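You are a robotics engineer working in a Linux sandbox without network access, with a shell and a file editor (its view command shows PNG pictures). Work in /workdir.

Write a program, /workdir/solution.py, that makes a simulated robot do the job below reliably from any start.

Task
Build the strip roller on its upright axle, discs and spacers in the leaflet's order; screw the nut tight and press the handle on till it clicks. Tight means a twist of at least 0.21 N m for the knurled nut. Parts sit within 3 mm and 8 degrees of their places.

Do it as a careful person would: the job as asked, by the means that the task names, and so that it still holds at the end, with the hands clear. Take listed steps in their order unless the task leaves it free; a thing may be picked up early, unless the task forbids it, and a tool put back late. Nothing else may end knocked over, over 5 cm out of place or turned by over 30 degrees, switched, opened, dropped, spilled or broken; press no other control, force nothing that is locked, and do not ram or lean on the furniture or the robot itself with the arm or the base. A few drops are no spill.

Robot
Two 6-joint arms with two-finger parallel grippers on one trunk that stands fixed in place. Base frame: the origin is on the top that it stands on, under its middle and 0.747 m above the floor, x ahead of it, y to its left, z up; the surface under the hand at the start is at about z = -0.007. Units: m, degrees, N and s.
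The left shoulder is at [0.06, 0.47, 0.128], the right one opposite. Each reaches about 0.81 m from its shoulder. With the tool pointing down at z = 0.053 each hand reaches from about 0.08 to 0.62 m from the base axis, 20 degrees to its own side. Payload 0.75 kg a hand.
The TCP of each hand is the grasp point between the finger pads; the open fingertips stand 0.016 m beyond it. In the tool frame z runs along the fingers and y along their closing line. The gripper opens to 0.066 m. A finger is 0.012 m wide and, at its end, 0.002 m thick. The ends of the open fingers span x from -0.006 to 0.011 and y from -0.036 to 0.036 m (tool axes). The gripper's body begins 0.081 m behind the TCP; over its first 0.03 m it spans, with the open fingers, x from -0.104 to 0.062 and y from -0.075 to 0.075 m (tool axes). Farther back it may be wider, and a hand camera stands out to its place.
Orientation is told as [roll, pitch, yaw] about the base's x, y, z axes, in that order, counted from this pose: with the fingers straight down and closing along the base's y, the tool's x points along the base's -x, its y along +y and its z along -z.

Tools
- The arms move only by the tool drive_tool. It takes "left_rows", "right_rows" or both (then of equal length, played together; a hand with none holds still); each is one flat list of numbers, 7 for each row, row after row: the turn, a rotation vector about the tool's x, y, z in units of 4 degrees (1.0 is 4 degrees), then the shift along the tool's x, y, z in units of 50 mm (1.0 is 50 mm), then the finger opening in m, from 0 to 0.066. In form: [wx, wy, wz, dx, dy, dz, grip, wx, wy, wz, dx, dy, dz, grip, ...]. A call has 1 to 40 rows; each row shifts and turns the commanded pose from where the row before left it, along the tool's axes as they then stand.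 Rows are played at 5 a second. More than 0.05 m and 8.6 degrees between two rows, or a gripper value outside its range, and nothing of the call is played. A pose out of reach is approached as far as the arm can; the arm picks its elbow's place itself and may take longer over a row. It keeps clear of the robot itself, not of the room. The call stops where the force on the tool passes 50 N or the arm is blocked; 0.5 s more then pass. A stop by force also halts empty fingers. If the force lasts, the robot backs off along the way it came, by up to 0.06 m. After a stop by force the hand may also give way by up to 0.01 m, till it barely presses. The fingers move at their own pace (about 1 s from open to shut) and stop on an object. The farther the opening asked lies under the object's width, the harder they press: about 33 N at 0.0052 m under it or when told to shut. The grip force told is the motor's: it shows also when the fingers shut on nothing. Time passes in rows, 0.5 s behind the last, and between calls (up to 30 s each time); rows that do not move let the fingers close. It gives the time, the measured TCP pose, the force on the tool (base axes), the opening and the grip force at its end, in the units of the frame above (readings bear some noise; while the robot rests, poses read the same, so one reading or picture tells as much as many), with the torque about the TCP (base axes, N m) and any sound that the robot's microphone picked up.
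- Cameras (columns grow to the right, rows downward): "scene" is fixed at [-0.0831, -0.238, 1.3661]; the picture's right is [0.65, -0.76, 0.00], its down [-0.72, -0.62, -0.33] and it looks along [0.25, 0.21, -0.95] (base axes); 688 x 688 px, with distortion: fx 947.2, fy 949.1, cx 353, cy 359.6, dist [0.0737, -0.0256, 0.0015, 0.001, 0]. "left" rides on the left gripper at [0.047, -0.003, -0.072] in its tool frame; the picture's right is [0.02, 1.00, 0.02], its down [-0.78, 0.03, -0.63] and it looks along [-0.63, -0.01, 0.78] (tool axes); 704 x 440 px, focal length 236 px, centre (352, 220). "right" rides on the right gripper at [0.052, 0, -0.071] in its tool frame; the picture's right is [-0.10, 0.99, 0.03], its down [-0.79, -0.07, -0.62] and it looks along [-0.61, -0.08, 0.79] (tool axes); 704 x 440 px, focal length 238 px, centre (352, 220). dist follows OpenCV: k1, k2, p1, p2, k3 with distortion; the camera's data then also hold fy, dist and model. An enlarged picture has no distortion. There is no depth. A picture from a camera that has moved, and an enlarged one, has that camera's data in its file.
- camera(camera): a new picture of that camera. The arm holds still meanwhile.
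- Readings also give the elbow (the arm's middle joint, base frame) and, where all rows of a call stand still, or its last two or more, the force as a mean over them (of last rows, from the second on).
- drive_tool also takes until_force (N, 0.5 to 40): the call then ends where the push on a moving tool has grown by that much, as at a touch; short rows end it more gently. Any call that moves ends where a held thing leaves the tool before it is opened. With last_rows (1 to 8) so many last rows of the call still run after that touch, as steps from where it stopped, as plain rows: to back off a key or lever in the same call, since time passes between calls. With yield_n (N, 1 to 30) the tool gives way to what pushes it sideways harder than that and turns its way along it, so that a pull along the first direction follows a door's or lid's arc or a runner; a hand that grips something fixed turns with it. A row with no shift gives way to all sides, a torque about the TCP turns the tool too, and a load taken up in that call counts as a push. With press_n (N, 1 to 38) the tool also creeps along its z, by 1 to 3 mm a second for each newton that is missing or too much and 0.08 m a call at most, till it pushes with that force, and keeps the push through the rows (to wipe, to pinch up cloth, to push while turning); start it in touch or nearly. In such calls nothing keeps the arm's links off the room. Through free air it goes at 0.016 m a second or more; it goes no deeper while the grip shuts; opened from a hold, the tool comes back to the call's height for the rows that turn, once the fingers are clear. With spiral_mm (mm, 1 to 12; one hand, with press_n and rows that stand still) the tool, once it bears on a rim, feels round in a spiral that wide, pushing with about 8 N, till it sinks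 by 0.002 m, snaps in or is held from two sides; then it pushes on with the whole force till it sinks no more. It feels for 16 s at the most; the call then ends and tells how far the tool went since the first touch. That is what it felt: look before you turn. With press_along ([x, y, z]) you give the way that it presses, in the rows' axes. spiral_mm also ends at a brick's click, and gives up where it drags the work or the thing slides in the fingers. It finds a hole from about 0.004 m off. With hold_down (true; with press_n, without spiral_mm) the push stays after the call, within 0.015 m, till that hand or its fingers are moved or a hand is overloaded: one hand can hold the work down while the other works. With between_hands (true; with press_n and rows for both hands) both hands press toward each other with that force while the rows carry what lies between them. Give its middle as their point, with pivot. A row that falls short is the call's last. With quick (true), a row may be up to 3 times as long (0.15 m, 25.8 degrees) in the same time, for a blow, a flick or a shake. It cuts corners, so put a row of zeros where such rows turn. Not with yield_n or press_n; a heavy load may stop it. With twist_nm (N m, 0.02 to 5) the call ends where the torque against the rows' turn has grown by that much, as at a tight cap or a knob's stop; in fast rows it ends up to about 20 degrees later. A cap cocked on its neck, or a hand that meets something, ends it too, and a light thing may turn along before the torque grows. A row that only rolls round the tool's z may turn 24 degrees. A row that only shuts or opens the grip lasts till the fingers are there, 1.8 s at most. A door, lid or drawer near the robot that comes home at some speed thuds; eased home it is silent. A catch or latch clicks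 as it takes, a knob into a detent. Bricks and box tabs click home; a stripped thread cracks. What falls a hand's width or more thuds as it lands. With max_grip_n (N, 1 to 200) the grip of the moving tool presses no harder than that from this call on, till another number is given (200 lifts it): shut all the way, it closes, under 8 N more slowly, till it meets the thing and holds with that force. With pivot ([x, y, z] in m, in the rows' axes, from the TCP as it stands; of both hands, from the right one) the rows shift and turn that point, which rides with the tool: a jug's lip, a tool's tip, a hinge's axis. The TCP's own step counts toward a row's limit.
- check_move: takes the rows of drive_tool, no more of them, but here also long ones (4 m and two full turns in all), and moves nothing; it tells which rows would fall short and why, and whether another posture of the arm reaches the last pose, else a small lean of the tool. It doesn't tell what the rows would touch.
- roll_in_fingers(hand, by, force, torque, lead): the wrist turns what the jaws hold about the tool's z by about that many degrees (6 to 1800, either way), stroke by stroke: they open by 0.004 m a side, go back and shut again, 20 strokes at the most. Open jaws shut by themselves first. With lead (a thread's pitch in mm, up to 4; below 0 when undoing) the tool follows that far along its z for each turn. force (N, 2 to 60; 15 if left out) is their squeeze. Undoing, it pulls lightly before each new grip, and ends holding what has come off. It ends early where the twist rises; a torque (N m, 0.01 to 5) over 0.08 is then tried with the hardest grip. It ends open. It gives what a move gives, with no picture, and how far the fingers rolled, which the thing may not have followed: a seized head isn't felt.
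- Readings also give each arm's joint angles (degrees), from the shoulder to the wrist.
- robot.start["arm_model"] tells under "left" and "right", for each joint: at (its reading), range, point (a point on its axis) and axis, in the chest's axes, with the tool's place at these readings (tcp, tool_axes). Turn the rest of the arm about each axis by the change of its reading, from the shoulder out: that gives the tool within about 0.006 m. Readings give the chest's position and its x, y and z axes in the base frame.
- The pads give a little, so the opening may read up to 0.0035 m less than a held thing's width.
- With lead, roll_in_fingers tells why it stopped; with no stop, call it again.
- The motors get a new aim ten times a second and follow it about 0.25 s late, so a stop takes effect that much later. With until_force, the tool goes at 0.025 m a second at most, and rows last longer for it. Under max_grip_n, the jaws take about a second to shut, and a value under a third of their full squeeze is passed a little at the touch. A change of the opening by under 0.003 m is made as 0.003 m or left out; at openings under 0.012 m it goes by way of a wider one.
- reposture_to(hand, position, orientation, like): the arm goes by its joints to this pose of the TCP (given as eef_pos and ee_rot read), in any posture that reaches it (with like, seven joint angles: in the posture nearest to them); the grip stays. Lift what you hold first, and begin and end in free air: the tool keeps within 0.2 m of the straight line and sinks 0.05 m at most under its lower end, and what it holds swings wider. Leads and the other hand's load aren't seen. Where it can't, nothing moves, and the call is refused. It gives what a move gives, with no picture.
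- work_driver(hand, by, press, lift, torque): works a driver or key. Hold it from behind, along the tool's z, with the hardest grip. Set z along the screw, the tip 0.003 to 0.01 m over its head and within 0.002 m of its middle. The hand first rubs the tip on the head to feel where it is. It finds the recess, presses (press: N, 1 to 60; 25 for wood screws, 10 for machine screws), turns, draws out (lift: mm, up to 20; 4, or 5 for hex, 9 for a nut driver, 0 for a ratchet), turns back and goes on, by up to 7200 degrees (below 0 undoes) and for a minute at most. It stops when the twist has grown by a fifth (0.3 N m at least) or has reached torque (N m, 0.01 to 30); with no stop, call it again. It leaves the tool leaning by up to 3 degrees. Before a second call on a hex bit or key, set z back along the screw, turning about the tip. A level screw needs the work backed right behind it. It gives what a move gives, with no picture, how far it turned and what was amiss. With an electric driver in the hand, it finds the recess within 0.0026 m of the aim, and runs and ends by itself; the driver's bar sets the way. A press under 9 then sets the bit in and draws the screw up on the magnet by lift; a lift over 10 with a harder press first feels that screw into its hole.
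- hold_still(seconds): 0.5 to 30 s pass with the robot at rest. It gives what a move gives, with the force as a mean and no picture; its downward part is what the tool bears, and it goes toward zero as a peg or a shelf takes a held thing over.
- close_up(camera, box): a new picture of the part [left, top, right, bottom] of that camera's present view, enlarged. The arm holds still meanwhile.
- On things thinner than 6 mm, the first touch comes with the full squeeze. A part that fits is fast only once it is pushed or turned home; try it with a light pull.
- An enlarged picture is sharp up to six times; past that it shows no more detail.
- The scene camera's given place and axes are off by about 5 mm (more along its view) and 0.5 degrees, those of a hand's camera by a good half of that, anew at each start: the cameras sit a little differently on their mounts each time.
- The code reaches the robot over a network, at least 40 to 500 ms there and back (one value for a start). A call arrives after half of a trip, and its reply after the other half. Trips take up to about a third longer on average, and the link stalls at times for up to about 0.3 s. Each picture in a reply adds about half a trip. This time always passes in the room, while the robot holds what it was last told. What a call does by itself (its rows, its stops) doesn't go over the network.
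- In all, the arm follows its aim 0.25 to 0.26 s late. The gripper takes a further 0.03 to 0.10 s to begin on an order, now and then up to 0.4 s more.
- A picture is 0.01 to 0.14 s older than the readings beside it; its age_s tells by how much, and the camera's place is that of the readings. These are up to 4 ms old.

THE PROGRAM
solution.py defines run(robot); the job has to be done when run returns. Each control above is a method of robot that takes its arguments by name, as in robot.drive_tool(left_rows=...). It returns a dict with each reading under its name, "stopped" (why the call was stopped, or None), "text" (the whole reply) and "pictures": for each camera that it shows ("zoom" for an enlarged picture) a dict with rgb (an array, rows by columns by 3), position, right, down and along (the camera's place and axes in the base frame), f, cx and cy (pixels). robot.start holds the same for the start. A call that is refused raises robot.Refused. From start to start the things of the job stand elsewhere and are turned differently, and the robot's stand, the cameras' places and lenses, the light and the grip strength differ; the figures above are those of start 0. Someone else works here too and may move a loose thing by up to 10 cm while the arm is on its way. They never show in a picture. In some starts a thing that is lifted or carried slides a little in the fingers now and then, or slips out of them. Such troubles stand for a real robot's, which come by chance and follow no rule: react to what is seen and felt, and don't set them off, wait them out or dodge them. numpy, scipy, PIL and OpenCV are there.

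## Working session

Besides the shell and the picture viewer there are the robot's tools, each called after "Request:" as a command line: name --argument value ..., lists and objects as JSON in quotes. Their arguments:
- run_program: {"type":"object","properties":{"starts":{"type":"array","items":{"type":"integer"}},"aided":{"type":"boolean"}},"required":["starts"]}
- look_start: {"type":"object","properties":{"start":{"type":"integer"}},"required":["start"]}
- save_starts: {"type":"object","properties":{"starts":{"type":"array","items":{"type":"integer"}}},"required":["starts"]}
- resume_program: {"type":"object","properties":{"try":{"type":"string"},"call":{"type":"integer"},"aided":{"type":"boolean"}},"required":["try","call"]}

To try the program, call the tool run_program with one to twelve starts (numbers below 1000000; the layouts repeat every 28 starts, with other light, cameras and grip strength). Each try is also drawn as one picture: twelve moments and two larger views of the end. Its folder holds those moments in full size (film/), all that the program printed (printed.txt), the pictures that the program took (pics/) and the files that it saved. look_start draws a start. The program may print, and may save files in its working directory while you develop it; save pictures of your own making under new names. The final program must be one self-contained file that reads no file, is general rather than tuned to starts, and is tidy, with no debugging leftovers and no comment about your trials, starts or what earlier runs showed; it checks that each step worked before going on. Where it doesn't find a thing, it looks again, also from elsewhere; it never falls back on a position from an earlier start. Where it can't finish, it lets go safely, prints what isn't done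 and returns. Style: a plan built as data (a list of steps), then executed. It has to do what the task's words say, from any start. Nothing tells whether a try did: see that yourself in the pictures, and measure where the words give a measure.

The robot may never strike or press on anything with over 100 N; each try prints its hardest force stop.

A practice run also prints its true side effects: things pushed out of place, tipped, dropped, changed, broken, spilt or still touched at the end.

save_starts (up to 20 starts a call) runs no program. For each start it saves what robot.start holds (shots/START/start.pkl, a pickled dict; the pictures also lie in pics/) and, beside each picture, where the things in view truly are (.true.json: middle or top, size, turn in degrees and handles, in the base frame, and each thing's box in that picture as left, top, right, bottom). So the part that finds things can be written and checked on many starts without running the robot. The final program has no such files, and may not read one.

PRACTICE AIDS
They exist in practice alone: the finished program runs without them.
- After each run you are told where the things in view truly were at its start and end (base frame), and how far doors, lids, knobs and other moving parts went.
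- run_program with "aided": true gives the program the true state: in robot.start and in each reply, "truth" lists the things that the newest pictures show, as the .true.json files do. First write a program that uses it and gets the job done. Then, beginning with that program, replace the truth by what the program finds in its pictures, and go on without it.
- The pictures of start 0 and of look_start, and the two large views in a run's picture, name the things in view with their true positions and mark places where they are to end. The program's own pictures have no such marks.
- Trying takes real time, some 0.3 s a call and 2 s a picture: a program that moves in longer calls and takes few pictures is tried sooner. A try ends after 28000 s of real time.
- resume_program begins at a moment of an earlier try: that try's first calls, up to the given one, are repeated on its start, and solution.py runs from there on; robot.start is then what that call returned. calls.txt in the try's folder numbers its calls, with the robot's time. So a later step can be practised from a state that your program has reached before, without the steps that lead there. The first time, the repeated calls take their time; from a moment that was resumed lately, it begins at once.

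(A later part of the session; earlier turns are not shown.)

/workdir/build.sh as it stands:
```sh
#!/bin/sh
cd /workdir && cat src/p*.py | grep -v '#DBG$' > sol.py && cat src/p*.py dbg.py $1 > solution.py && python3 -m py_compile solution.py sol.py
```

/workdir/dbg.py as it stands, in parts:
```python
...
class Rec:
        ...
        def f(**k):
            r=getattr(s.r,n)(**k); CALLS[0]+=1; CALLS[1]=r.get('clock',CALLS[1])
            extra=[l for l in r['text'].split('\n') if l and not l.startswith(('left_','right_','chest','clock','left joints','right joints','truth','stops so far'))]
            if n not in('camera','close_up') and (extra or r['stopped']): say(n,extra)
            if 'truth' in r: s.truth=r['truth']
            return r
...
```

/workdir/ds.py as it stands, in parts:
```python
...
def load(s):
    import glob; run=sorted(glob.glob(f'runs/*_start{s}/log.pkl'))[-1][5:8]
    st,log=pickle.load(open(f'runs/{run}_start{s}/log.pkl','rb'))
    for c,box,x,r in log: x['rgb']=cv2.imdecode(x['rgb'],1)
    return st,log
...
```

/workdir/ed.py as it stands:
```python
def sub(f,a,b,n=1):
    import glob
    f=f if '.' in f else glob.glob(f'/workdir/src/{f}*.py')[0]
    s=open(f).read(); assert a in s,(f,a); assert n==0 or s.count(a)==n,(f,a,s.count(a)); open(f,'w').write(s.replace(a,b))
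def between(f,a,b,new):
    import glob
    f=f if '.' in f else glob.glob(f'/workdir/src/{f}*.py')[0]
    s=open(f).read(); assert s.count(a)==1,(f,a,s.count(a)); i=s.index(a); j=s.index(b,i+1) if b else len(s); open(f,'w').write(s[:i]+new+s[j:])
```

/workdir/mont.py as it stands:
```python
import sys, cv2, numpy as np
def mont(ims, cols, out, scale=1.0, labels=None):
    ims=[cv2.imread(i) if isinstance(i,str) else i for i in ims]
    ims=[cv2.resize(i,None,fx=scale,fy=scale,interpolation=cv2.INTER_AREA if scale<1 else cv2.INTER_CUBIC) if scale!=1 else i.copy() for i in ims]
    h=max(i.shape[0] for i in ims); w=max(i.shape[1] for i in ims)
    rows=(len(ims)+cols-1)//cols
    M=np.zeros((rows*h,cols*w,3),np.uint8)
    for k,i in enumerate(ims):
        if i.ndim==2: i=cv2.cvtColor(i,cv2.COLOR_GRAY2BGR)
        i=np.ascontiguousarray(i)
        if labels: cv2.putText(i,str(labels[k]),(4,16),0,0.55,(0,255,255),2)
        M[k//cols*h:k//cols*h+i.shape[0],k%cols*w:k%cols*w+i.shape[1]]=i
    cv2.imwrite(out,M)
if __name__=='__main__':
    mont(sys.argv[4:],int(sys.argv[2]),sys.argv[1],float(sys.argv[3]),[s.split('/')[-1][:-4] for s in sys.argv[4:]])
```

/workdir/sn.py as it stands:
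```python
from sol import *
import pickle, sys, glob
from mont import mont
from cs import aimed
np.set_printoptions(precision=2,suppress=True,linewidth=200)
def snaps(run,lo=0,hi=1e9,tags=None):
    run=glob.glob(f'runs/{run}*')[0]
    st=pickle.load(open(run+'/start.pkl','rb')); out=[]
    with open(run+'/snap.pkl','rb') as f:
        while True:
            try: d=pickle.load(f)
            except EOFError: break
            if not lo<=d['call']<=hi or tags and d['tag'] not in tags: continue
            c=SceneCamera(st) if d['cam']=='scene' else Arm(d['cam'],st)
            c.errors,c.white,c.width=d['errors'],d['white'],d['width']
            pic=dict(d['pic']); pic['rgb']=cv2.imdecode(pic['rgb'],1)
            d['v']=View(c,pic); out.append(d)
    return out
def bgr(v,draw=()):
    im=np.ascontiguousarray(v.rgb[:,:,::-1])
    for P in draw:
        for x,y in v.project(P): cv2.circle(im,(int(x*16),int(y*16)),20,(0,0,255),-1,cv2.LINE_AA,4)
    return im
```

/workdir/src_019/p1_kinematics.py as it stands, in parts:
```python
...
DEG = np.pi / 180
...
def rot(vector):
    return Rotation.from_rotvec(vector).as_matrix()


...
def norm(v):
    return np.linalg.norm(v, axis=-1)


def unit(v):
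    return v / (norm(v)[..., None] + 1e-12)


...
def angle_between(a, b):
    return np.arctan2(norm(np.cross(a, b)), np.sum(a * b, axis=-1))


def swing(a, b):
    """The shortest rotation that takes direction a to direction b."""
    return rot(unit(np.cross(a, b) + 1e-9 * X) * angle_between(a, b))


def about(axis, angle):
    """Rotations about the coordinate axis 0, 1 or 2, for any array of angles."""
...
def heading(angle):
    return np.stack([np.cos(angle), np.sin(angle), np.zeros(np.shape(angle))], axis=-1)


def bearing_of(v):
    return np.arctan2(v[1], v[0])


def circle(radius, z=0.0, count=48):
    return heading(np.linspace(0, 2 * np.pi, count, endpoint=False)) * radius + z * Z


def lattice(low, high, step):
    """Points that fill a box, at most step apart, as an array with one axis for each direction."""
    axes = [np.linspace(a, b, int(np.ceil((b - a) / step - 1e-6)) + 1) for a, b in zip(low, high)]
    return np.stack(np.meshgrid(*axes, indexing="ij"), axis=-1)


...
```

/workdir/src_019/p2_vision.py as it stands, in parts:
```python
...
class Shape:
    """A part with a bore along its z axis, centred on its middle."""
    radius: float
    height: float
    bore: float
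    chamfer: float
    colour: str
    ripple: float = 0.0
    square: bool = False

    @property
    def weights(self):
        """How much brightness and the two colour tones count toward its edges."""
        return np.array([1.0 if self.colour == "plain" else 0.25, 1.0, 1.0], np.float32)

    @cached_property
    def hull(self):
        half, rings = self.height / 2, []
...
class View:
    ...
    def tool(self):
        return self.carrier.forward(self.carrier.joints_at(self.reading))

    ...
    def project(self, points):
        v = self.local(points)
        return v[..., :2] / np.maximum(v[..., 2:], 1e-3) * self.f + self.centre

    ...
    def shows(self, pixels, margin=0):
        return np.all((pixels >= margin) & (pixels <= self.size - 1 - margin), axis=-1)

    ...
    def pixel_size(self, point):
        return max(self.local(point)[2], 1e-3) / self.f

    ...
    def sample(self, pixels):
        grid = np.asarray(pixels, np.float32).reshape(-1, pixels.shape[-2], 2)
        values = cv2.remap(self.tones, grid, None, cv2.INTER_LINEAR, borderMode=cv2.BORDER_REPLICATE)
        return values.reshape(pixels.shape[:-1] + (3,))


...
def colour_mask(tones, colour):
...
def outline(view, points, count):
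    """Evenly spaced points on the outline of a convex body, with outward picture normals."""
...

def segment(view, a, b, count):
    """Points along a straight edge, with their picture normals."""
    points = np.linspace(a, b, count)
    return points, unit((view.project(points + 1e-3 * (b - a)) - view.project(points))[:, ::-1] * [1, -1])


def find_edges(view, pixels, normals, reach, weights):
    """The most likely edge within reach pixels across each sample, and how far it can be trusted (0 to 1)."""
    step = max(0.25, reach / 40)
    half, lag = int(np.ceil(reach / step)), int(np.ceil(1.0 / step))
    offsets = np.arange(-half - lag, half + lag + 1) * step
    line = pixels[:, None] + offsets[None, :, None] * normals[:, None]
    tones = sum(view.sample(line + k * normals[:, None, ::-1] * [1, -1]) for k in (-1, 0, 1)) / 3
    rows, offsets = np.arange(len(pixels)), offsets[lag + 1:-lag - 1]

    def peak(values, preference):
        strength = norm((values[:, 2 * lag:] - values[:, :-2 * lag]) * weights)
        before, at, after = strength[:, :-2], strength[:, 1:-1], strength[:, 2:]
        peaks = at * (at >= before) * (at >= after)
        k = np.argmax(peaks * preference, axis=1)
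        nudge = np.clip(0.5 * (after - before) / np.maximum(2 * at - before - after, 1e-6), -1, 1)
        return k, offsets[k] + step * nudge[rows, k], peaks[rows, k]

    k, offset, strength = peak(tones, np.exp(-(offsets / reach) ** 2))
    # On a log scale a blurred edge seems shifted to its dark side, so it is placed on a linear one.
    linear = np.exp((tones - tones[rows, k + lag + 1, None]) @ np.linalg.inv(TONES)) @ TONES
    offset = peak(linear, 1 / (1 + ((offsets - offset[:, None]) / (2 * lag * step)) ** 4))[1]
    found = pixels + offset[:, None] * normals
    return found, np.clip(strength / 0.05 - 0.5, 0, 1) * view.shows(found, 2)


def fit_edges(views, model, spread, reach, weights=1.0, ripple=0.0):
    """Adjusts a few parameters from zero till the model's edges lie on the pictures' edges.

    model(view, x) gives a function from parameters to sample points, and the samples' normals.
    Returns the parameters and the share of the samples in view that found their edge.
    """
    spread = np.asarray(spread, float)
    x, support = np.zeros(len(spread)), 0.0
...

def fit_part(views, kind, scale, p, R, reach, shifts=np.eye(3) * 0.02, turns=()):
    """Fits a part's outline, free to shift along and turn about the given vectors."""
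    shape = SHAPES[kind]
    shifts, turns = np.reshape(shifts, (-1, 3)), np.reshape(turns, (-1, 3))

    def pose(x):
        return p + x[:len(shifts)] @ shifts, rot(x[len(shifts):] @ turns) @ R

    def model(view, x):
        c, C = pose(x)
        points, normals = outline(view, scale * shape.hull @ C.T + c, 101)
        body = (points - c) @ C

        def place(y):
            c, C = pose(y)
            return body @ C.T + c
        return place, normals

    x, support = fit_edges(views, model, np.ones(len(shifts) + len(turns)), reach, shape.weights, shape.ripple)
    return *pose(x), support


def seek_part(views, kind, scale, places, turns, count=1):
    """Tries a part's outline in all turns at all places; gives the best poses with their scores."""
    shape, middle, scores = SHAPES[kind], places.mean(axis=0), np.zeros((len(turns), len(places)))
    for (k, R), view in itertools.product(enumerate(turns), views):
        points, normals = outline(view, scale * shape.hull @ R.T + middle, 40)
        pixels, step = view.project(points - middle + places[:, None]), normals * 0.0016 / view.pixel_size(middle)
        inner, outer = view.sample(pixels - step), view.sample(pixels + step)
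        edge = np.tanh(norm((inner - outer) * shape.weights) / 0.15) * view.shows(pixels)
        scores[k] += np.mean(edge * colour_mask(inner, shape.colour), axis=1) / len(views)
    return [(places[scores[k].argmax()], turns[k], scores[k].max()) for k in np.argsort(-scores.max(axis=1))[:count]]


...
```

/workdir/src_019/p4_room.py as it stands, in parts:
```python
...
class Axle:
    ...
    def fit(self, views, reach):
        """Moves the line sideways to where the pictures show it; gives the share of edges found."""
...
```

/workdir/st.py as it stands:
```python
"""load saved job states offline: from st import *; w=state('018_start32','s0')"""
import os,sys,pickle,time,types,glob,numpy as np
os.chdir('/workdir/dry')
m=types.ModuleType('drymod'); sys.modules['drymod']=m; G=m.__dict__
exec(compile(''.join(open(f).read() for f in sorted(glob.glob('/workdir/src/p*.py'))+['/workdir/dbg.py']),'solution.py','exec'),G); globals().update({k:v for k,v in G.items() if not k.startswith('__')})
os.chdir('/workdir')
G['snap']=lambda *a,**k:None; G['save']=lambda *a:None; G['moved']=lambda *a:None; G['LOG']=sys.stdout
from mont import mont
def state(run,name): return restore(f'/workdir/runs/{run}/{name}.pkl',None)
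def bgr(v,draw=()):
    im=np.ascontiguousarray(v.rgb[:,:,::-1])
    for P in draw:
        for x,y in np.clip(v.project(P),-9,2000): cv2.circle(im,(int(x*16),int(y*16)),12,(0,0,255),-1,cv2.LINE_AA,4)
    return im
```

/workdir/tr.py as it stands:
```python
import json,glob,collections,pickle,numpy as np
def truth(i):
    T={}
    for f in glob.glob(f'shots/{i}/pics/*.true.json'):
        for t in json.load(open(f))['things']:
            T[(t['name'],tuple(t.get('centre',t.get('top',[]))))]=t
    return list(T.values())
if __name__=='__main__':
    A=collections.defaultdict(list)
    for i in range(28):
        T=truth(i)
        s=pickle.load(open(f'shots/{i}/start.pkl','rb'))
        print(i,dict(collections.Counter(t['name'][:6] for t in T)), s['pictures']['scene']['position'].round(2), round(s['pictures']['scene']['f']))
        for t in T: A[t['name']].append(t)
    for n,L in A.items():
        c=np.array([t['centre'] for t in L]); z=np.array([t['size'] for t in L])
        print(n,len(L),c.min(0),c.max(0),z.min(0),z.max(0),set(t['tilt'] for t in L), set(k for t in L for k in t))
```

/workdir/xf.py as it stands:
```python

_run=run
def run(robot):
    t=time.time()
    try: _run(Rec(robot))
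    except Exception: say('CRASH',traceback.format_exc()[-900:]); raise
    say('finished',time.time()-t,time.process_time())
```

View /workdir/v/a.png

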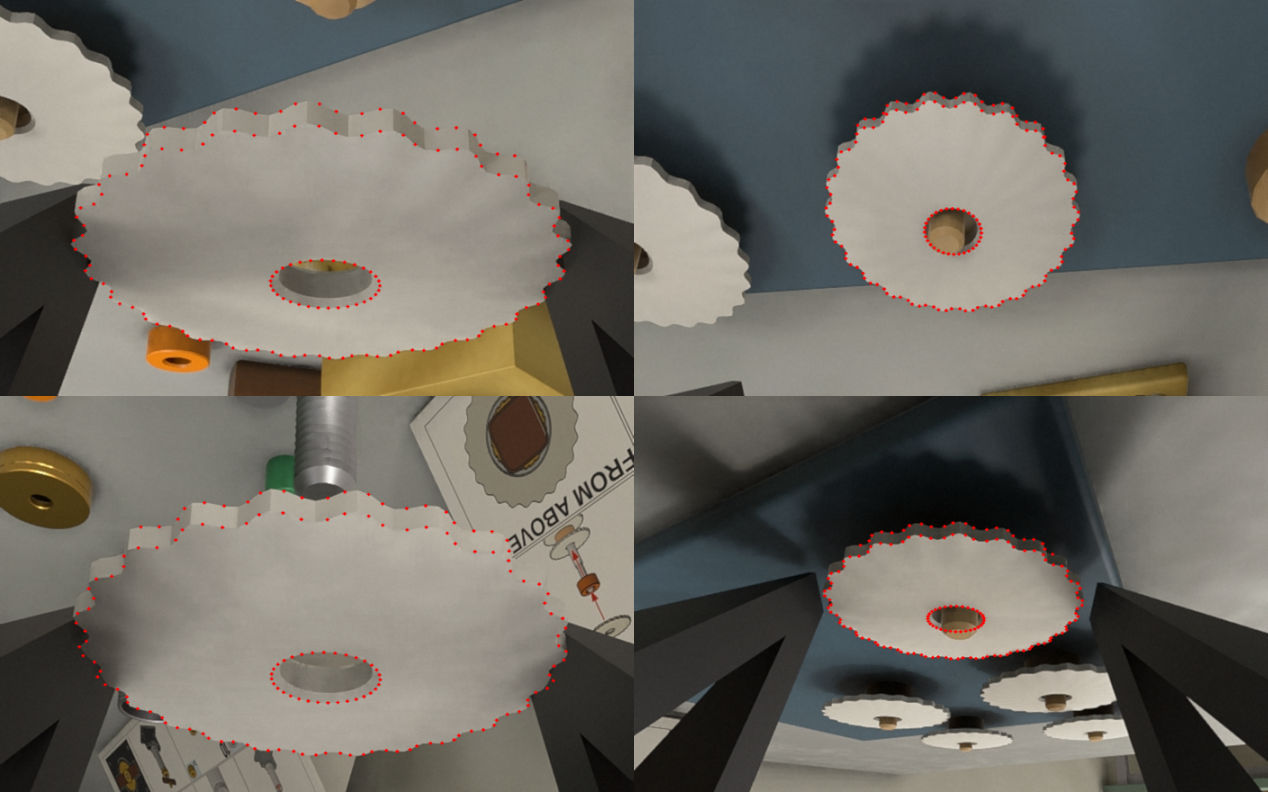

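```bash
cd /workdir && export OMP_NUM_THREADS=1 OPENBLAS_NUM_THREADS=1 && python3 - <<'E'
from ed import *
between('p2','@dataclass(frozen=True)\nclass Shape:','PEG_SEAT = ','''@dataclass(frozen=True)
class Shape:
    """A part with a bore along its z axis, centred on its middle; bevel is its edges' width and depth."""
    radius: float
    height: float
    bore: float
    colour: str
    bevel: tuple = (0.0005, 0.0005)
    ripple: float = 0.0
    teeth: int = 0
    square: bool = False

    @property
    def weights(self):
        """How much brightness and the two colour tones count toward its edges."""
        return np.array([1.0 if self.colour == "plain" else 0.25, 1.0, 1.0], np.float32)

    @cached_property
    def hull(self):
        half, rings = self.height / 2, []
        for inset, z in ((self.bevel[0], half), (0, half - self.bevel[1])):
            ring = circle(self.radius - inset)
            if self.square:
                ring = circle(0.4 * self.radius - inset) @ about(2, 0.01)
                ring += np.sign(ring) * 0.6 * self.radius
            rings += [ring + z * Z, ring - z * Z]
        return np.vstack(rings)

    @cached_property
    def surface(self):
        rim, half = self.hull[96:144:2] * [1, 1, 0], self.height / 2
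        return np.vstack([rim + z * Z for z in lattice([-half], [half], 0.008)] + [rim[::2] / 2 + half * Z])

    @cached_property
    def toothed_rim(self):
        corners = circle(1.0, 0.0, 2 * self.teeth) * (self.radius + np.tile([[TOOTH], [-TOOTH]], (self.teeth, 1)))
        return np.hstack([corners, (corners + np.roll(corners, -1, axis=0)) / 2]).reshape(-1, 3)


SHAPES = {
    "disc": Shape(0.0266, 0.005, 0.0062, "plain", (0.018, 0.0014), ripple=0.0006, teeth=24),
    "narrow spacer": Shape(0.013, 0.012, 0.0058, "orange"),
    "wide spacer": Shape(0.013, 0.024, 0.0058, "green"),
    "collar": Shape(0.016, 0.008, 0.0058, "plain"),
    "nut": Shape(0.0138, 0.011, 0.0045, "yellow", ripple=0.0001),
    "handle": Shape(0.012, 0.0627, 0.005, "brown", (0.0018, 0.0018), ripple=0.0002, square=True),
}
TOOTH = 0.0011
''')
E
./build.sh xf.py
cat > t41.py <<'E'
# radii / bevel of round parts, and disc size, from close views
from sn import *
def loop(v,P):
    u=v.project(P); return (P+np.roll(P,-1,0))/2, unit((np.roll(u,-1,0)-u)[:,::-1]*[1,-1])
import collections
prof=collections.defaultdict(list)
for s in (56,58,62,63,65,66):
    for d in snaps(f'019_start{s}',0,900,tags=['load','place']):
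        k=d['kind']
        if k in('disc','handle'): continue
        sh=SHAPES[k]; v=d['v']; p,R,sc=d['p'],d['R'],d['scale']; eye=(v.c-p)@R
        rs=np.arange(3,17.01,.1)*1e-3; a=bearing_of(eye)
        res=[]
        for sec in (0,np.pi/2,np.pi):
            ang=np.r_[a+sec+np.linspace(-.5,.5,9),a-sec+np.linspace(-.5,.5,9)]
            P=sc*(heading(ang)[:,None]*rs[None,:,None]+np.sign(eye[2])*sh.height/2*Z)@R.T+p
            t=v.sample(v.project(P))[...,0]; t=np.exp(t); g=np.abs(np.gradient(t,axis=1)); 
            res.append((g/ t.mean()).mean(0))
        prof[k,d['tag']].append(res)
for key,L in sorted(prof.items()):
    M=np.mean(L,0); print(key,len(L))
    for name,m in zip(('near','side','far'),M):
        pk=[i for i in range(1,len(m)-1) if m[i]>m[i-1] and m[i]>=m[i+1] and m[i]>0.008]
        print('   ',name,[(round(rs[i]*1e3,1).item(),round(m[i].item(),3)) for i in pk])
E
python3 t41.py
```

```text
('collar', 'load') 36
    near [(3.3, 0.016), (3.6, 0.018), (4.1, 0.014), (4.6, 0.016), (5.2, 0.018), (6.4, 0.08), (15.4, 0.107)]
    side [(4.0, 0.033), (4.8, 0.04), (5.5, 0.033), (5.7, 0.031), (6.0, 0.026), (6.5, 0.113), (15.5, 0.196), (16.3, 0.024)]
    far [(3.3, 0.03), (6.6, 0.049), (15.5, 0.06)]
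('collar', 'place') 25
    near [(6.4, 0.124), (15.4, 0.096), (16.5, 0.042)]
    side [(5.1, 0.026), (6.5, 0.108), (15.5, 0.079), (15.9, 0.025)]
    far [(3.3, 0.022), (4.5, 0.032), (6.5, 0.051), (15.5, 0.042)]
('narrow spacer', 'load') 72
    near [(3.6, 0.014), (4.3, 0.016), (4.7, 0.016), (6.5, 0.142), (12.5, 0.081), (14.1, 0.029)]
    side [(3.9, 0.036), (4.4, 0.039), (4.8, 0.037), (5.3, 0.033), (5.7, 0.035), (6.0, 0.037), (6.5, 0.086), (8.7, 0.008), (8.9, 0.008), (9.1, 0.008), (9.4, 0.008), (9.8, 0.008), (10.1, 0.008), (10.4, 0.008), (10.7, 0.008), (11.2, 0.008), (11.5, 0.009), (12.4, 0.207), (13.5, 0.033), (13.9, 0.031), (15.1, 0.02)]
    far [(3.8, 0.01), (6.6, 0.05), (12.5, 0.081)]
('narrow spacer', 'place') 50
    near [(6.3, 0.186), (12.4, 0.062), (13.5, 0.062), (14.3, 0.027)]
    side [(5.1, 0.031), (6.5, 0.064), (12.4, 0.058), (12.9, 0.048), (13.9, 0.016)]
    far [(4.5, 0.05), (6.6, 0.03), (12.4, 0.047)]
('nut', 'load') 18
    near [(3.1, 0.018), (4.9, 0.108), (13.3, 0.083), (14.8, 0.048), (15.9, 0.016), (16.6, 0.011)]
    side [(3.8, 0.088), (4.3, 0.094), (4.5, 0.093), (4.9, 0.114), (13.3, 0.126), (14.4, 0.028), (15.4, 0.018), (15.8, 0.014), (16.1, 0.014), (16.5, 0.012)]
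    far [(3.8, 0.018), (4.9, 0.042), (13.3, 0.067), (14.3, 0.009)]
('nut', 'place') 12
    near [(4.8, 0.126), (13.3, 0.078), (14.1, 0.027), (14.5, 0.036)]
    side [(3.2, 0.026), (3.5, 0.029), (4.1, 0.051), (4.8, 0.098), (13.4, 0.061)]
    far [(3.7, 0.056), (5.0, 0.053), (13.2, 0.052)]
('wide spacer', 'load') 36
    near [(6.4, 0.117), (12.6, 0.056), (13.6, 0.014), (14.7, 0.014), (15.7, 0.009)]
    side [(3.2, 0.021), (4.1, 0.018), (5.0, 0.023), (5.6, 0.024), (6.0, 0.027), (6.5, 0.057), (12.5, 0.173), (13.4, 0.073), (14.0, 0.042), (14.6, 0.031), (15.8, 0.038), (16.4, 0.026), (16.8, 0.028)]
    far [(4.1, 0.008), (6.6, 0.032), (12.5, 0.074)]
('wide spacer', 'place') 24
    near [(6.3, 0.158), (12.3, 0.05), (13.6, 0.038), (14.6, 0.011)]
    side [(3.2, 0.009), (3.5, 0.009), (5.2, 0.028), (5.5, 0.028), (6.5, 0.053), (12.5, 0.057), (12.9, 0.058), (13.9, 0.017), (14.7, 0.008)]
    far [(4.3, 0.033), (6.6, 0.025), (12.5, 0.058)]
```

```bash
cd /workdir && export OMP_NUM_THREADS=1 OPENBLAS_NUM_THREADS=1 && python3 - <<'E'
from ed import *
sub('p2','''    """A part with a bore along its z axis, centred on its middle; bevel is its edges' width and depth."""
    radius: float
    height: float
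    bore: float
    colour: str
    bevel: tuple = (0.0005, 0.0005)
    ripple: float = 0.0
''','''    """A part with a bore along its z axis, centred on its middle."""
    radius: float
    height: float
    bore: float
    mouth: float  # the bore's radius where it meets a face
    colour: str
    bevel: tuple = (0.0005, 0.0005)  # the width and depth of the outer edges' bevel
    ripple: float = 0.0  # how far the outline strays from a smooth one
''')
between('p2','SHAPES = {','TOOTH =','''SHAPES = {
    "disc": Shape(0.0266, 0.005, 0.0062, 0.0062, "plain", (0.018, 0.0014), ripple=0.0006, teeth=24),
    "narrow spacer": Shape(0.013, 0.012, 0.0058, 0.0065, "orange"),
    "wide spacer": Shape(0.013, 0.024, 0.0058, 0.0065, "green"),
    "collar": Shape(0.016, 0.008, 0.0058, 0.0065, "plain"),
    "nut": Shape(0.0138, 0.011, 0.0045, 0.0049, "yellow", ripple=0.0001),
    "handle": Shape(0.012, 0.0627, 0.005, 0.0055, "brown", (0.0018, 0.0018), ripple=0.0002, square=True),
}
''')
between('p2','def segment(view','def find_edges','''def segment(view, a, b, count):
    """Points along a straight edge, with their picture normals."""
    points = np.linspace(a, b, count)
    return points, unit((view.project(points + 1e-3 * (b - a)) - view.project(points))[:, ::-1] * [1, -1])


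def loop(view, corners, keep=...):
    """The middles of a closed line's pieces, with their picture normals."""
    following = np.roll(corners, -1, axis=0)
    normals = unit((view.project(following) - view.project(corners))[:, ::-1] * [1, -1])
    return (corners + following)[keep] / 2, normals[keep]


OUTLINE, FACE, TEETH = range(3)


def part_edges(view, shape, scale, p, R, detail):
    """The edges that a camera sees of a part: its outline alone, its nearer face too, or even its teeth."""
    def placed(points):
        return scale * points @ R.T + p

    eye = (view.c - p) @ R / scale
    outward = np.sign(eye[2]) * Z
    face = shape.height / 2 * outward
    pieces = [outline(view, placed(shape.hull), 101)]
    if detail != OUTLINE and not shape.square and unit(eye - face) @ outward > 0.15:
        rim = shape.toothed_rim if detail == TEETH else circle(shape.radius - shape.bevel[0], 0.0, 72)
        near = np.sum(unit(rim) * unit((eye - rim) * [1, 1, 0]), axis=1) > 0.5
        if detail == TEETH:
            edge = face - shape.bevel[1] * outward
            pieces = [loop(view, placed(rim + edge)), loop(view, placed(rim - edge), near)]
        elif not shape.teeth:
            pieces.append(loop(view, placed(rim + face), near))
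        pieces.append(loop(view, placed(circle(shape.mouth, 0.0, 32) + face)))
    return tuple(map(np.vstack, zip(*pieces)))


''')
between('p2','def fit_part(','def seek_part','''def fit_part(views, kind, scale, p, R, reach, shifts=np.eye(3) * 0.02, turns=(), detail=OUTLINE):
    """Fits a part's edges, free to shift along and turn about the given vectors."""
    shape = SHAPES[kind]
    shifts, turns = np.reshape(shifts, (-1, 3)), np.reshape(turns, (-1, 3))

    def pose(x):
        return p + x[:len(shifts)] @ shifts, rot(x[len(shifts):] @ turns) @ R

    def model(view, x):
        c, C = pose(x)
        points, normals = part_edges(view, shape, scale, c, C, detail)
        body = (points - c) @ C

        def place(y):
            c, C = pose(y)
            return body @ C.T + c
        return place, normals

    ripple = shape.ripple * (detail != TEETH)
    x, support = fit_edges(views, model, np.ones(len(shifts) + len(turns)), reach, shape.weights, ripple)
    return *pose(x), support


def fit_closely(views, kind, scale, poses, reach, shifts=np.eye(3) * 0.02, turns=()):
    """The best fit of all that near cameras see of a part, from any of the poses."""
    fits = [fit_part(views, kind, scale, p, R, reach, shifts, turns, FACE) for p, R, *_ in poses]
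    if SHAPES[kind].teeth:
        spins = about(2, np.arange(4) / 4 * 2 * np.pi / SHAPES[kind].teeth)
        toothed = [(R, fit_part(views, kind, scale, p, R @ spin, 0.0015, shifts, [*turns, 0.05 * R[:, 2]], TEETH))
                   for (p, R, _), spin in itertools.product(fits, spins)]
        fits = [(p, swing(R[:, 2], spun[:, 2]) @ R, support) for R, (p, spun, support) in toothed]
    return max(fits, key=lambda fit: fit[2])


''')
E
./build.sh xf.py
cat > t42.py <<'E'
# fit_closely on place/load/seat snaps, from the logged poses
from sn import *
import collections,time
res=collections.defaultdict(list)
for s in map(int,sys.argv[2:]):
    for d in snaps(f'019_start{s}',tags=['load','place']):
        k=d['kind']
        if k[:3] not in sys.argv[1]: continue
        v=d['v']; t=time.time()
        if d['tag']=='load':
            tcp,axes=v.tool
            fr=(axes*[.002,.0005,.002]).T,[.2*axes[:,1],.03*np.cross(axes[:,1],d['R'][:,2])]
        else: fr=np.eye(3)*.003,[]
        p,R,sup=fit_closely([v],k,d['scale'],[(d['p'],d['R'])],.003,*fr)
        ray=unit(p-v.c)
        res[k,d['tag']].append([s,d['call'],sup,(p-d['p'])@ray*1e3,(p-d['p'])[2]*1e3,angle_between(R[:,2],d['R'][:,2])/DEG,norm(p-v.c)*1e3,time.time()-t,*((p-v.tool[0])@v.tool[1]*1e3),np.degrees(np.arctan2(*(v.tool[1].T@R[:,2])[[0,2]]*[1,-1]))])
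for k,L in sorted(res.items()):
    L=np.array(L); print(k,len(L),'sup',np.percentile(L[:,2],[0,5,25,50]),'along',np.percentile(L[:,3],[5,50,95]),'dz',np.percentile(L[:,4],[5,50,95]),'t',L[:,7].mean().round(2))
pickle.dump(dict(res),open('t42.pkl','wb'))
E
python3 t42.py dis,col,nar,wid,nut 56 58 62 63 65 67; python3 - <<'E'
import pickle,numpy as np
np.set_printoptions(precision=2,suppress=True,linewidth=200)
r=pickle.load(open('/workdir/t42.pkl','rb'))
L=np.array(r['disc','load']); print(L[L[:,0]==62][:,[1,2,3,5,8,9,10,11]])
L=np.array(r['disc','place'])
for m in (L[:,6]<100,L[:,6]>100): print(np.median(L[m][:,[3,4,6]],0))
E
```

```text
('collar', 'load') 36 sup [0.76 0.78 0.9  0.91] along [-0.32 -0.14 -0.02] dz [0.01 0.07 0.18] t 0.02
('collar', 'place') 25 sup [0.06 0.74 0.88 0.93] along [-0.29 -0.05  0.47] dz [-0.33  0.03  0.24] t 0.02
('disc', 'load') 129 sup [0.47 0.77 0.83 0.87] along [-2.63 -1.33 -0.37] dz [0.24 0.67 1.18] t 0.09
('disc', 'place') 88 sup [0.43 0.89 0.95 0.97] along [-5.28 -3.65 -2.5 ] dz [0.95 2.11 3.06] t 0.07
('narrow spacer', 'load') 72 sup [0.66 0.92 0.96 0.97] along [-0.37 -0.03  0.13] dz [-0.06  0.02  0.18] t 0.02
('narrow spacer', 'place') 48 sup [0.87 0.91 0.94 0.97] along [-0.19  0.    0.32] dz [-0.21  0.02  0.17] t 0.02
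('nut', 'load') 20 sup [0.82 0.83 0.91 0.95] along [-0.29  0.06  1.34] dz [-0.83 -0.03  0.14] t 0.02
('nut', 'place') 14 sup [0.79 0.85 0.97 0.98] along [-0.13  0.09  0.59] dz [-0.52 -0.04  0.1 ] t 0.02
('wide spacer', 'load') 36 sup [0.68 0.71 0.93 0.94] along [-0.13 -0.01  1.15] dz [-1.51  0.01  0.06] t 0.02
('wide spacer', 'place') 24 sup [0.83 0.85 0.9  0.93] along [-0.13 -0.04  0.14] dz [-0.1   0.03  0.13] t 0.02
[[199.     0.92  -1.2    2.94   1.89   0.36   7.2  -34.71]
 [205.     0.81  -0.76   3.49   1.91   0.35   7.19 -34.79]
 [209.     0.78  -0.59   3.95   1.88   0.36   7.22 -34.76]
 [252.     0.47  -0.94   0.58   1.85  -0.05   8.06 -41.95]
 [258.     0.93  -1.15   2.99   3.27  -0.2    7.68 -39.69]
 [268.     0.9   -0.62   3.22   3.3   -0.21   7.66 -39.74]
 [310.     0.96  -2.48   2.35   4.66   0.39   7.51 -35.12]
 [316.     0.77  -1.34   3.27   4.71   0.39   7.48 -35.22]
 [321.     0.8   -1.26   3.72   4.67   0.38   7.51 -35.16]
 [362.     0.98  -1.81   2.63   3.82  -0.21   6.64 -35.23]
 [369.     0.9   -0.77   3.     3.79  -0.2    6.71 -35.2 ]
 [378.     0.92  -0.43   3.09   3.79  -0.21   6.71 -35.31]
 [381.     0.9   -0.41   3.13   3.8   -0.2    6.71 -35.33]
 [387.     0.91  -0.26   3.18   3.8   -0.2    6.71 -35.33]
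 [397.     0.86  -0.43   3.18   3.79  -0.2    6.69 -35.31]
 [441.     0.59  -3.54   4.53   5.34   0.44   9.76 -39.81]
 [447.     0.83  -2.56   2.74   6.34   0.44   8.21 -40.09]
 [451.     0.82  -1.78   3.32   6.34   0.43   8.22 -40.08]
 [496.     0.98  -1.94   2.53   3.65  -0.21   7.56 -39.87]
 [502.     0.95  -0.58   3.2    3.62  -0.2    7.62 -39.84]
 [511.     0.9   -0.29   3.25   3.65  -0.2    7.6  -39.88]
 [556.     0.98  -2.9    2.59   3.15  -0.21   8.69 -40.07]
 [562.     0.92  -2.03   2.66   3.18  -0.22   8.67 -40.06]
 [572.     0.86  -1.7    3.06   3.21  -0.2    8.64 -40.06]]
[-3.43  1.34 92.74]
[ -3.76   2.67 140.01]
```

```bash
cd /workdir && export OMP_NUM_THREADS=1 OPENBLAS_NUM_THREADS=1 && python3 - <<'E'
from ed import *
sub('p2','Shape(0.0266, 0.005, 0.0062, 0.0062,','Shape(0.0272, 0.005, 0.0062, 0.0063,')
E
./build.sh xf.py; python3 t42.py dis 56 58 62 63 65 67 59 60; python3 - <<'E'
import pickle,numpy as np
np.set_printoptions(precision=2,suppress=True,linewidth=200)
r=pickle.load(open('/workdir/t42.pkl','rb'))
L=np.array(r['disc','load']); print(L[L[:,2]<.72][:,[0,1,2,3,5,8,9,10,11]])
L=np.array(r['disc','place']); print(L[L[:,2]<.8][:,:4])
for m in (L[:,6]<100,L[:,6]>100): print(np.median(L[m][:,[3,4,6]],0))
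E
cat t29.py
```

```text
('disc', 'load') 174 sup [0.29 0.77 0.83 0.88] along [-0.69  0.7   1.81] dz [-0.69 -0.1   0.41] t 0.09
('disc', 'place') 116 sup [0.42 0.92 0.95 0.96] along [-3.03 -0.97 -0.12] dz [0.12 0.54 1.04] t 0.07
[[ 62.   441.     0.56  -1.39   4.43   4.21   0.68  11.6  -39.86]
 [ 60.   451.     0.3   -1.56   2.51   7.29  -0.14   9.12 -78.83]
 [ 60.   455.     0.3    2.34   3.76   5.28  -0.04  12.59 -80.31]
 [ 60.   461.     0.29  -0.89   1.89   6.91  -0.17  10.18 -78.82]
 [ 60.   465.     0.31  -0.98   1.79   6.99  -0.2   10.04 -78.74]]
[[ 58.   414.     0.54   0.17]
 [ 58.   529.     0.6   -0.43]
 [ 65.   312.     0.42   5.98]]
[-1.54  0.49 94.02]
[ -0.79   0.6  142.77]
"""redo the survey's mapping from saved views"""
from st import *
from tr import truth
for run in sys.argv[1:]:
    t0=time.time()
    w=state(run,'s0'); V=w.views[:47]; old=w.map; olde=[h.errors.copy() for h in w.hands]
    st=pickle.load(open(f'runs/{run}/start.pkl','rb'))
    for h in w.hands: a=Arm(h.name,st); h.errors,h.prior,h.spread=a.errors,a.prior,a.spread
    w.scene.errors=np.zeros(6); w.map=M=Map([w.scene]+w.hands)
    for v in V: v.update()
    w.calibrate({w.scene:V[:9],w.hands[0]:V[9:28],w.hands[1]:V[28:47]})
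    T=[t for t in truth(int(run.split('start')[1])%28) if t['name'] in('end collar','fluted disc','wide spacer','narrow spacer','knurled nut')]
    bad=[(t['name'],t['centre']) for t in T if not any(norm(p.p-t['centre'])<0.012 and p.kind in t['name'] for p in M.parts)]
    print(run,len(M.parts),min(map(M.times_seen,M.parts)),round(M.scale,3),round(old.scale,3),round(M.table*1e3,1),round(old.table*1e3,1),bad,np.percentile(norm(M.misses[:,:3]),[50,90,99]),round(time.time()-t0),flush=True)
```

```bash
cd /workdir && export OMP_NUM_THREADS=1 OPENBLAS_NUM_THREADS=1 && (python3 t29.py 019_start56 019_start60 019_start64 019_start67 > t29.out 2>&1 &) ; cat > t43.py <<'E'
from sn import *
import collections,time
rng=np.random.default_rng(0)
def teeth(v,k,sc,fits,fr,n,reach,spin=.05):
    out=[]
    for p,R,_ in fits:
        for a in np.arange(n)/n*15*DEG:
            q,C,s=fit_part([v],k,sc,p,R@about(2,a),reach,fr[0],[*fr[1],spin*R[:,2]],TEETH); out.append((q,C,s))
    return max(out,key=lambda f:f[2])
res=collections.defaultdict(list)
for s in (58,62,65):
    for d in snaps(f'019_start{s}',tags=['load','place']):
        k=d['kind']
        if k!='disc': continue
        v=d['v']; sc=d['scale']
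        if d['tag']=='load':
            tcp,axes=v.tool
            fr=(axes*[.002,.0005,.002]).T,[.2*axes[:,1],.03*np.cross(axes[:,1],d['R'][:,2])]
        else: fr=np.diag([.003,.003,.0005]),[]
        p=d['p']+rng.normal(size=3)@fr[0]*.6; R=rot(rng.normal()*.25*fr[1][0])@d['R'] if fr[1] else d['R']
        f0=fit_part([v],k,sc,p,R,.003,*fr,FACE)
        a=teeth(v,k,sc,[f0],fr,4,.0015); b=teeth(v,k,sc,[f0],fr,6,.0015); c=teeth(v,k,sc,[f0],fr,6,.001); e=teeth(v,k,sc,[a],fr,4,.0015); g=teeth(v,k,sc,[f0],fr,4,.0022)
        res[d['tag']].append([f0[2],a[2],b[2],c[2],e[2],g[2]])
for k,L in res.items():
    L=np.array(L); print(k,len(L),(L[:,1:]<L[:,1:].max(1,keepdims=True)-.08).sum(0),np.sort(L[:,1:].max(1))[:4],np.percentile(L[:,0],[0,10,50]))
E
python3 t43.py; sleep 60; cat t29.out
```

```text
place 46 [1 1 1 1 0] [0.88 0.89 0.9  0.94] [0.91 0.93 0.97]
load 66 [3 3 4 0 1] [0.64 0.76 0.77 0.79] [0.67 0.86 0.92]
019_start56 16 10 1.027 1.02 -9.7 -8.3 [] [0.4 0.9 1.7] 18
019_start60 16 8 0.946 0.94 -4.0 -5.5 [] [0.4 0.8 1.7] 19
019_start64 16 7 1.039 1.026 -5.2 -6.0 [] [0.4 1.  2.4] 18
019_start67 16 7 1.05 1.045 -4.6 -3.9 [] [0.7 1.6 2.7] 17
```

```bash
cd /workdir && export OMP_NUM_THREADS=1 OPENBLAS_NUM_THREADS=1 && python3 - <<'E'
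from ed import *
between('p2','def fit_closely(','# ----------------------------------------------------------------------------- finding parts','''def best_of(fits):
    return max(fits, key=lambda fit: fit[2], default=(None, None, 0.0))


def fit_closely(views, kind, scale, poses, shifts, turns=()):
    """The best fit of all that near cameras see of a part, begun at any of the poses."""
    def fit(p, R, *_):
        p, R, support = fit_part(views, kind, scale, p, R, 0.003, shifts, turns, FACE)
        for reach in (0.0022, 0.0015) if SHAPES[kind].teeth else ():
            spins = R @ about(2, np.arange(4) / 4 * 2 * np.pi / SHAPES[kind].teeth)
            p, spun, support = best_of(fit_part(views, kind, scale, p, spin, reach, shifts,
                                                [*turns, 0.05 * R[:, 2]], TEETH) for spin in spins)
            R = swing(R[:, 2], spun[:, 2]) @ R
        return p, R, support

    return best_of(fit(*pose) for pose in poses)


def seek_part(views, kind, scale, places, turns, count=1):
    """Tries a part's edges in all turns at all places; gives the best poses with their scores."""
    if not len(places):
        return []
    shape, middle, scores = SHAPES[kind], places.mean(axis=0), np.zeros((len(turns), len(places)))
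    for (k, R), view in itertools.product(enumerate(turns), views):
        points, normals = (samples[::3] for samples in part_edges(view, shape, scale, middle, R, FACE))
        pixels, step = view.project(points - middle + places[:, None]), normals * 0.0016 / view.pixel_size(middle)
        one, other = view.sample(pixels - step), view.sample(pixels + step)
        edge = np.tanh(norm((one - other) * shape.weights) / 0.15) * view.shows(pixels)
        scores[k] += np.mean(edge * (colour_mask(one, shape.colour) | colour_mask(other, shape.colour)), axis=1)
    order = np.argsort(-scores.max(axis=1))[:count]
    return [(places[scores[k].argmax()], turns[k], scores[k].max() / len(views)) for k in order]


''')
E
for s in 56 57 58 59 62 63 65 66 67; do echo == $s; grep -E " (tight|strokes) " runs/019_start$s/log.txt | sed 's/  */ /g; s/\[ /[/g' | cut -d' ' -f1,3- | cut -c1-150; grep " stroke " runs/019_start$s/log.txt | tail -1 | sed 's/  */ /g; s/\[ /[/g' | cut -c1-170; done
```

```text
== 56
592 strokes left [23.1 -136.9] 40.0
647 strokes left [23.1 -136.9] 40.0
700 strokes left [23.1 -140.9] 45.0
715 tight False 0.33 26.9 5 [-7.3 5.9 0.3] [8. -18. 60.] [([0.343, 0.038, 0.227], 24.0, 0)]
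720 tight False 0.33 26.9 5 [-7.4 5.3 -0.3] [-2. -17. 54.] [([0.343, 0.038, 0.227], 24.0, 0)]
727 tight False 0.33 26.9 5 [-7.3 4.9 0.2] [1. -11. 53.] [([0.343, 0.038, 0.227], 23.0, 0)]
734 tight False 0.3 26.9 5 [-6.2 4. -0.4] [-1. -9. 48.] [([0.343, 0.038, 0.227], 23.0, 0)]
740 tight False 0.28 26.9 5 [-6.8 5.7 0.1] [1. -14. 47.] [([0.342, 0.038, 0.227], 22.0, 0)]
747 tight False 0.26 26.9 5 [-7.9 6.3 -3.4] [-1. -17. 55.] [([0.343, 0.038, 0.227], 21.0, 0)]
752 tight False 0.24 26.9 5 [-7.1 4.8 1.3] [-4. -17. 47.] [([0.342, 0.038, 0.227], 21.0, 0)]
757 tight False 0.23 26.9 5 [-3.6 3.4 0.2] [15. 8. 22.] [([0.343, 0.037, 0.227], 20.0, 0)]
759 strokes left [27.1 -140.9] 45.0
770 tight False 0.33 27.3 5 [-5.5 4.6 -0.3] [-2. -14. 46.] [([0.343, 0.037, 0.227], 19.0, 0)]
775 tight False 0.33 27.3 5 [-7.5 5.9 0.4] [4. -21. 52.] [([0.343, 0.038, 0.227], 16.0, 0)]
782 tight False 0.33 27.3 5 [-6.3 5.1 0. ] [2. -19. 55.] [([0.343, 0.037, 0.227], 15.0, 0)]
788 tight False 0.3 27.3 5 [-6.2 4.4 -0.5] [0. -3. 56.] [([0.342, 0.038, 0.227], 14.0, 0)]
793 tight True 0.28 26.9 1 [2.3 -2.9 2. ] [41. 10. 21.] [([0.343, 0.038, 0.227], 14.0, 0)]
692 1271s stroke 1.38 27.5 [-0.9 -0.2 0.8] [-9.6 10.3 -0.4] [-16. -17. 18.] [([0.342, 0.038, 0.227], 96.0, 0)]
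== 57
1164 strokes left [106.2 -213.8] 0.0
1226 strokes left [106.2 -213.8] 0.0
1234 tight False 0.33 26.2 5 [2.3 -5.5 2.4] [-12. -8. 47.] [([0.342, 0.08, 0.224], 37.0, 0)]
1242 tight False 0.33 26.2 5 [7.1 -11.1 8.7] [0. -7. 52.] [([0.342, 0.08, 0.224], 36.0, 0)]
1249 tight False 0.33 26.2 5 [5.3 -9.6 4.3] [5. 10. 50.] [([0.342, 0.08, 0.224], 36.0, 0)]
1259 tight False 0.3 26.2 5 [-4.7 7.1 -1. ] [-26. -22. 35.] [([0.342, 0.08, 0.224], 36.0, 0)]
1265 tight False 0.28 26.2 5 [5.3 -7.9 3. ] [14. -5. 51.] [([0.342, 0.08, 0.224], 36.0, 0)]
1271 tight False 0.26 25.9 5 [6.6 -9.9 2.4] [2. -8. 28.] [([0.342, 0.08, 0.224], 30.0, 0)]
1277 tight False 0.24 25.9 5 [-0.2 0.3 -3.3] [-19. -2. 20.] [([0.342, 0.08, 0.224], 30.0, 0)]
1282 tight True 0.23 26.6 0 [-0.7 2.5 -0.3] [-11. 7. -12.] [([0.342, 0.08, 0.224], 31.0, 0)]
1218 2839s stroke 2.33 26.2 [-0.5 0.2 0.8] [-1.9 2.1 0.6] [-3. -14. 12.] [([0.342, 0.079, 0.224], 129.0, 0)]
== 58
600 strokes left [120.2 -199.8] 0.0
665 strokes left [120.2 -199.8] 0.0
673 tight False 0.33 24.6 5 [5.5 -6.9 5. ] [3. 9. 56.] [([0.389, 0.194, 0.216], 138.0, 0)]
678 tight False 0.33 24.4 5 [2.2 -2.3 1.5] [-21. -6. 50.] [([0.389, 0.194, 0.216], 138.0, 0)]
683 tight False 0.33 24.6 5 [5.8 -5.4 5.4] [-7. -2. 53.] [([0.389, 0.194, 0.216], 137.0, 0)]
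688 tight True 0.3 25.2 0 [3.7 -4. 4.7] [4. 18. -17.] [([0.389, 0.194, 0.216], 138.0, 0)]
656 1216s stroke 1.34 25.3 [-0.3 0.2 0.3] [8.5 -9.6 2.9] [28. 4. 13.] [([0.389, 0.194, 0.217], -134.0, 0)]
== 59
608 strokes left [27. -141.] 45.0
707 strokes left [27. -141.] 40.0
721 tight False 0.33 25.0 5 [-2.9 1.7 -0.3] [-4. -5. 54.] [([0.341, 0.04, 0.213], 13.0, 0)]
727 tight False 0.33 24.7 5 [-7.4 4.8 -0.2] [-1. -9. 60.] [([0.341, 0.04, 0.213], 5.0, 0)]
733 tight False 0.33 24.7 5 [-7.7 5.5 0.1] [-10. -2. 66.] [([0.341, 0.04, 0.213], 3.0, 0)]
739 tight False 0.3 24.7 5 [-7.6 5.8 -3.9] [-4. 6. 69.] [([0.341, 0.04, 0.213], 3.0, 0)]
744 tight False 0.28 24.7 5 [-8.4 6. -0.1] [-5. -16. 67.] [([0.341, 0.039, 0.213], 2.0, 0)]
750 tight False 0.26 24.7 5 [-8.4 7.2 -0.9] [-6. 4. 50.] [([0.341, 0.039, 0.213], 2.0, 0)]
756 tight True 0.24 25.0 0 [-1.2 2.1 -0.2] [1. -20. 22.] [([0.341, 0.04, 0.213], 4.0, 0)]
696 1381s stroke 1.21 25.2 [0.6 -0. -1. ] [-11.3 10. -0.4] [1. -17. 40.] [([0.341, 0.04, 0.213], 33.0, 0)]
== 62
635 strokes right [132.5 -19.5] 45.0
714 strokes right [132.5 -19.5] 40.0
723 tight False 0.33 27.0 5 [-2.1 -8.1 0.9] [7. 3. 35.] [([0.348, -0.028, 0.233], 23.0, 0)]
728 tight False 0.33 27.0 5 [-3.3 -8.8 1.2] [22. 5. 36.] [([0.348, -0.028, 0.233], 21.0, 0)]
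733 tight False 0.33 27.0 5 [-3.4 -10.4 0. ] [23. 9. 27.] [([0.348, -0.028, 0.233], 19.0, 0)]
738 tight False 0.3 27.4 5 [-3.8 -9.2 -0.3] [17. 8. 24.] [([0.348, -0.028, 0.233], 14.0, 0)]
743 tight False 0.28 27.4 5 [-3.1 -8.9 0.1] [7. 0. 45.] [([0.348, -0.028, 0.233], -1.0, 0)]
748 tight False 0.26 27.0 5 [-2.8 -10.1 -0.4] [14. 4. 51.] [([0.348, -0.028, 0.233], -3.0, 0)]
753 tight True 0.24 27.0 4 [0. -1.1 0. ] [8. 13. 18.] [([0.348, -0.028, 0.233], -3.0, 0)]
706 1397s stroke 1.83 27.4 [-0.7 -0.3 0.3] [-3. -13.8 0.4] [9. 4. 16.] [([0.347, -0.029, 0.233], 151.0, 0)]
== 63
604 strokes left [26. -134.] 45.0
681 strokes left [26. -134.] 40.0
690 tight False 0.33 25.2 5 [-5.2 3. 0.3] [5. -17. 57.] [([0.371, 0.035, 0.209], -103.0, 0)]
695 tight False 0.33 24.6 5 [-6.5 3.6 0.4] [13. -5. 82.] [([0.37, 0.035, 0.209], -118.0, 0)]
700 tight False 0.33 24.6 5 [-8. 6.1 0.5] [-3. -3. 67.] [([0.37, 0.035, 0.209], -118.0, 0)]
706 tight False 0.3 24.6 5 [-8.1 6.4 0.4] [2. -7. 74.] [([0.37, 0.035, 0.209], -119.0, 0)]
712 tight False 0.28 24.6 5 [-8.5 5.4 0.2] [10. -2. 76.] [([0.37, 0.035, 0.209], -121.0, 0)]
717 tight True 0.26 25.0 0 [1.1 -0.8 0. ] [-5. 3. 1.] [([0.37, 0.035, 0.209], -120.0, 0)]
673 1301s stroke 1.48 24.8 [0.8 0.7 0.7] [-12. 9.9 -0.1] [9. -26. 20.] [([0.37, 0.035, 0.21], 28.0, 0)]
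== 65
621 strokes right [134.1 -25.9] 45.0
705 strokes right [134.1 -25.9] 45.0
713 tight False 0.33 27.0 5 [-2.8 -7.9 -0.1] [6. -3. 53.] [([0.364, -0.048, 0.225], 78.0, 0)]
718 tight False 0.33 27.0 5 [-2.1 -8.8 -0.7] [9. 2. 55.] [([0.364, -0.048, 0.225], 78.0, 0)]
724 tight False 0.33 27.0 5 [-4. -10.3 0.6] [16. 10. 50.] [([0.364, -0.048, 0.225], 77.0, 0)]
729 tight False 0.3 27.0 5 [-3.2 -7.7 0.8] [7. 5. 50.] [([0.364, -0.048, 0.225], 76.0, 0)]
734 tight False 0.28 27.0 5 [-3.3 -8.6 0.2] [18. 15. 46.] [([0.364, -0.048, 0.225], 76.0, 0)]
742 tight True 0.26 27.4 0 [-0.5 1.1 0.2] [-13. 4. -9.] [([0.364, -0.048, 0.225], 76.0, 0)]
696 1372s stroke -0.61 27.4 [-0.3 -0.3 -0.3] [-2.8 -6.1 0. ] [-10. 14. 16.] [([0.364, -0.048, 0.225], 142.0, 0)]
== 66
637 strokes left [21.3 -130.7] 45.0
733 strokes left [21.3 -134.7] 45.0
743 tight False 0.33 28.6 5 [-7.7 5.6 -0.3] [8. -19. 53.] [([0.357, 0.05, 0.241], -69.0, 0)]
748 tight False 0.33 28.7 5 [-8.2 4.6 -0.6] [1. 0. 77.] [([0.357, 0.05, 0.241], -83.0, 0)]
754 tight True 0.33 28.2 4 [2.5 -3.6 2.8] [36. -6. 6.] [([0.357, 0.05, 0.241], -87.0, 0)]
724 1488s stroke 0.98 29.2 [-0.5 0.2 1.1] [-11.3 7.7 0. ] [-2. 0. 17.] [([0.357, 0.05, 0.242], 17.0, 0)]
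== 67
652 strokes right [130.2 -13.8] 40.0
684 strokes right [130.2 -13.8] 40.0
716 strokes right [130.2 -13.8] 40.0
773 strokes right [134.2 -17.8] 45.0
785 tight False 0.33 27.7 5 [-2.1 -8.9 0.4] [10. 4. 49.] [([0.343, -0.015, 0.239], 149.0, 0)]
791 tight False 0.33 27.4 5 [-1.8 -8.6 0.4] [18. -1. 53.] [([0.342, -0.016, 0.239], 143.0, 0)]
796 tight False 0.33 27.4 5 [-1.9 -9.4 -0.1] [19. 3. 42.] [([0.342, -0.016, 0.239], 143.0, 0)]
801 tight False 0.3 27.4 5 [-1.7 -4.8 -0.9] [6. 12. 30.] [([0.343, -0.014, 0.239], 142.0, 0)]
806 tight False 0.28 27.4 5 [-2.2 -9.6 0.6] [19. 17. 37.] [([0.343, -0.015, 0.239], 141.0, 0)]
814 tight False 0.26 28.1 5 [-5.5 -12.7 -5.8] [14. 7. 26.] [([0.343, -0.015, 0.239], 122.0, 0)]
819 tight False 0.24 27.7 5 [-2.8 -10.2 -0.6] [5. -10. 63.] [([0.343, -0.015, 0.239], 121.0, 0)]
824 tight True 0.23 27.4 4 [1.5 5.1 4. ] [-17. 33. 17.] [([0.343, -0.015, 0.239], 120.0, 0)]
765 1330s stroke 0.57 28.4 [-0.9 1.6 0.1] [-4.4 -16.1 -1. ] [-3. 2. 17.] [([0.342, -0.015, 0.239], -129.0, 0)]
```

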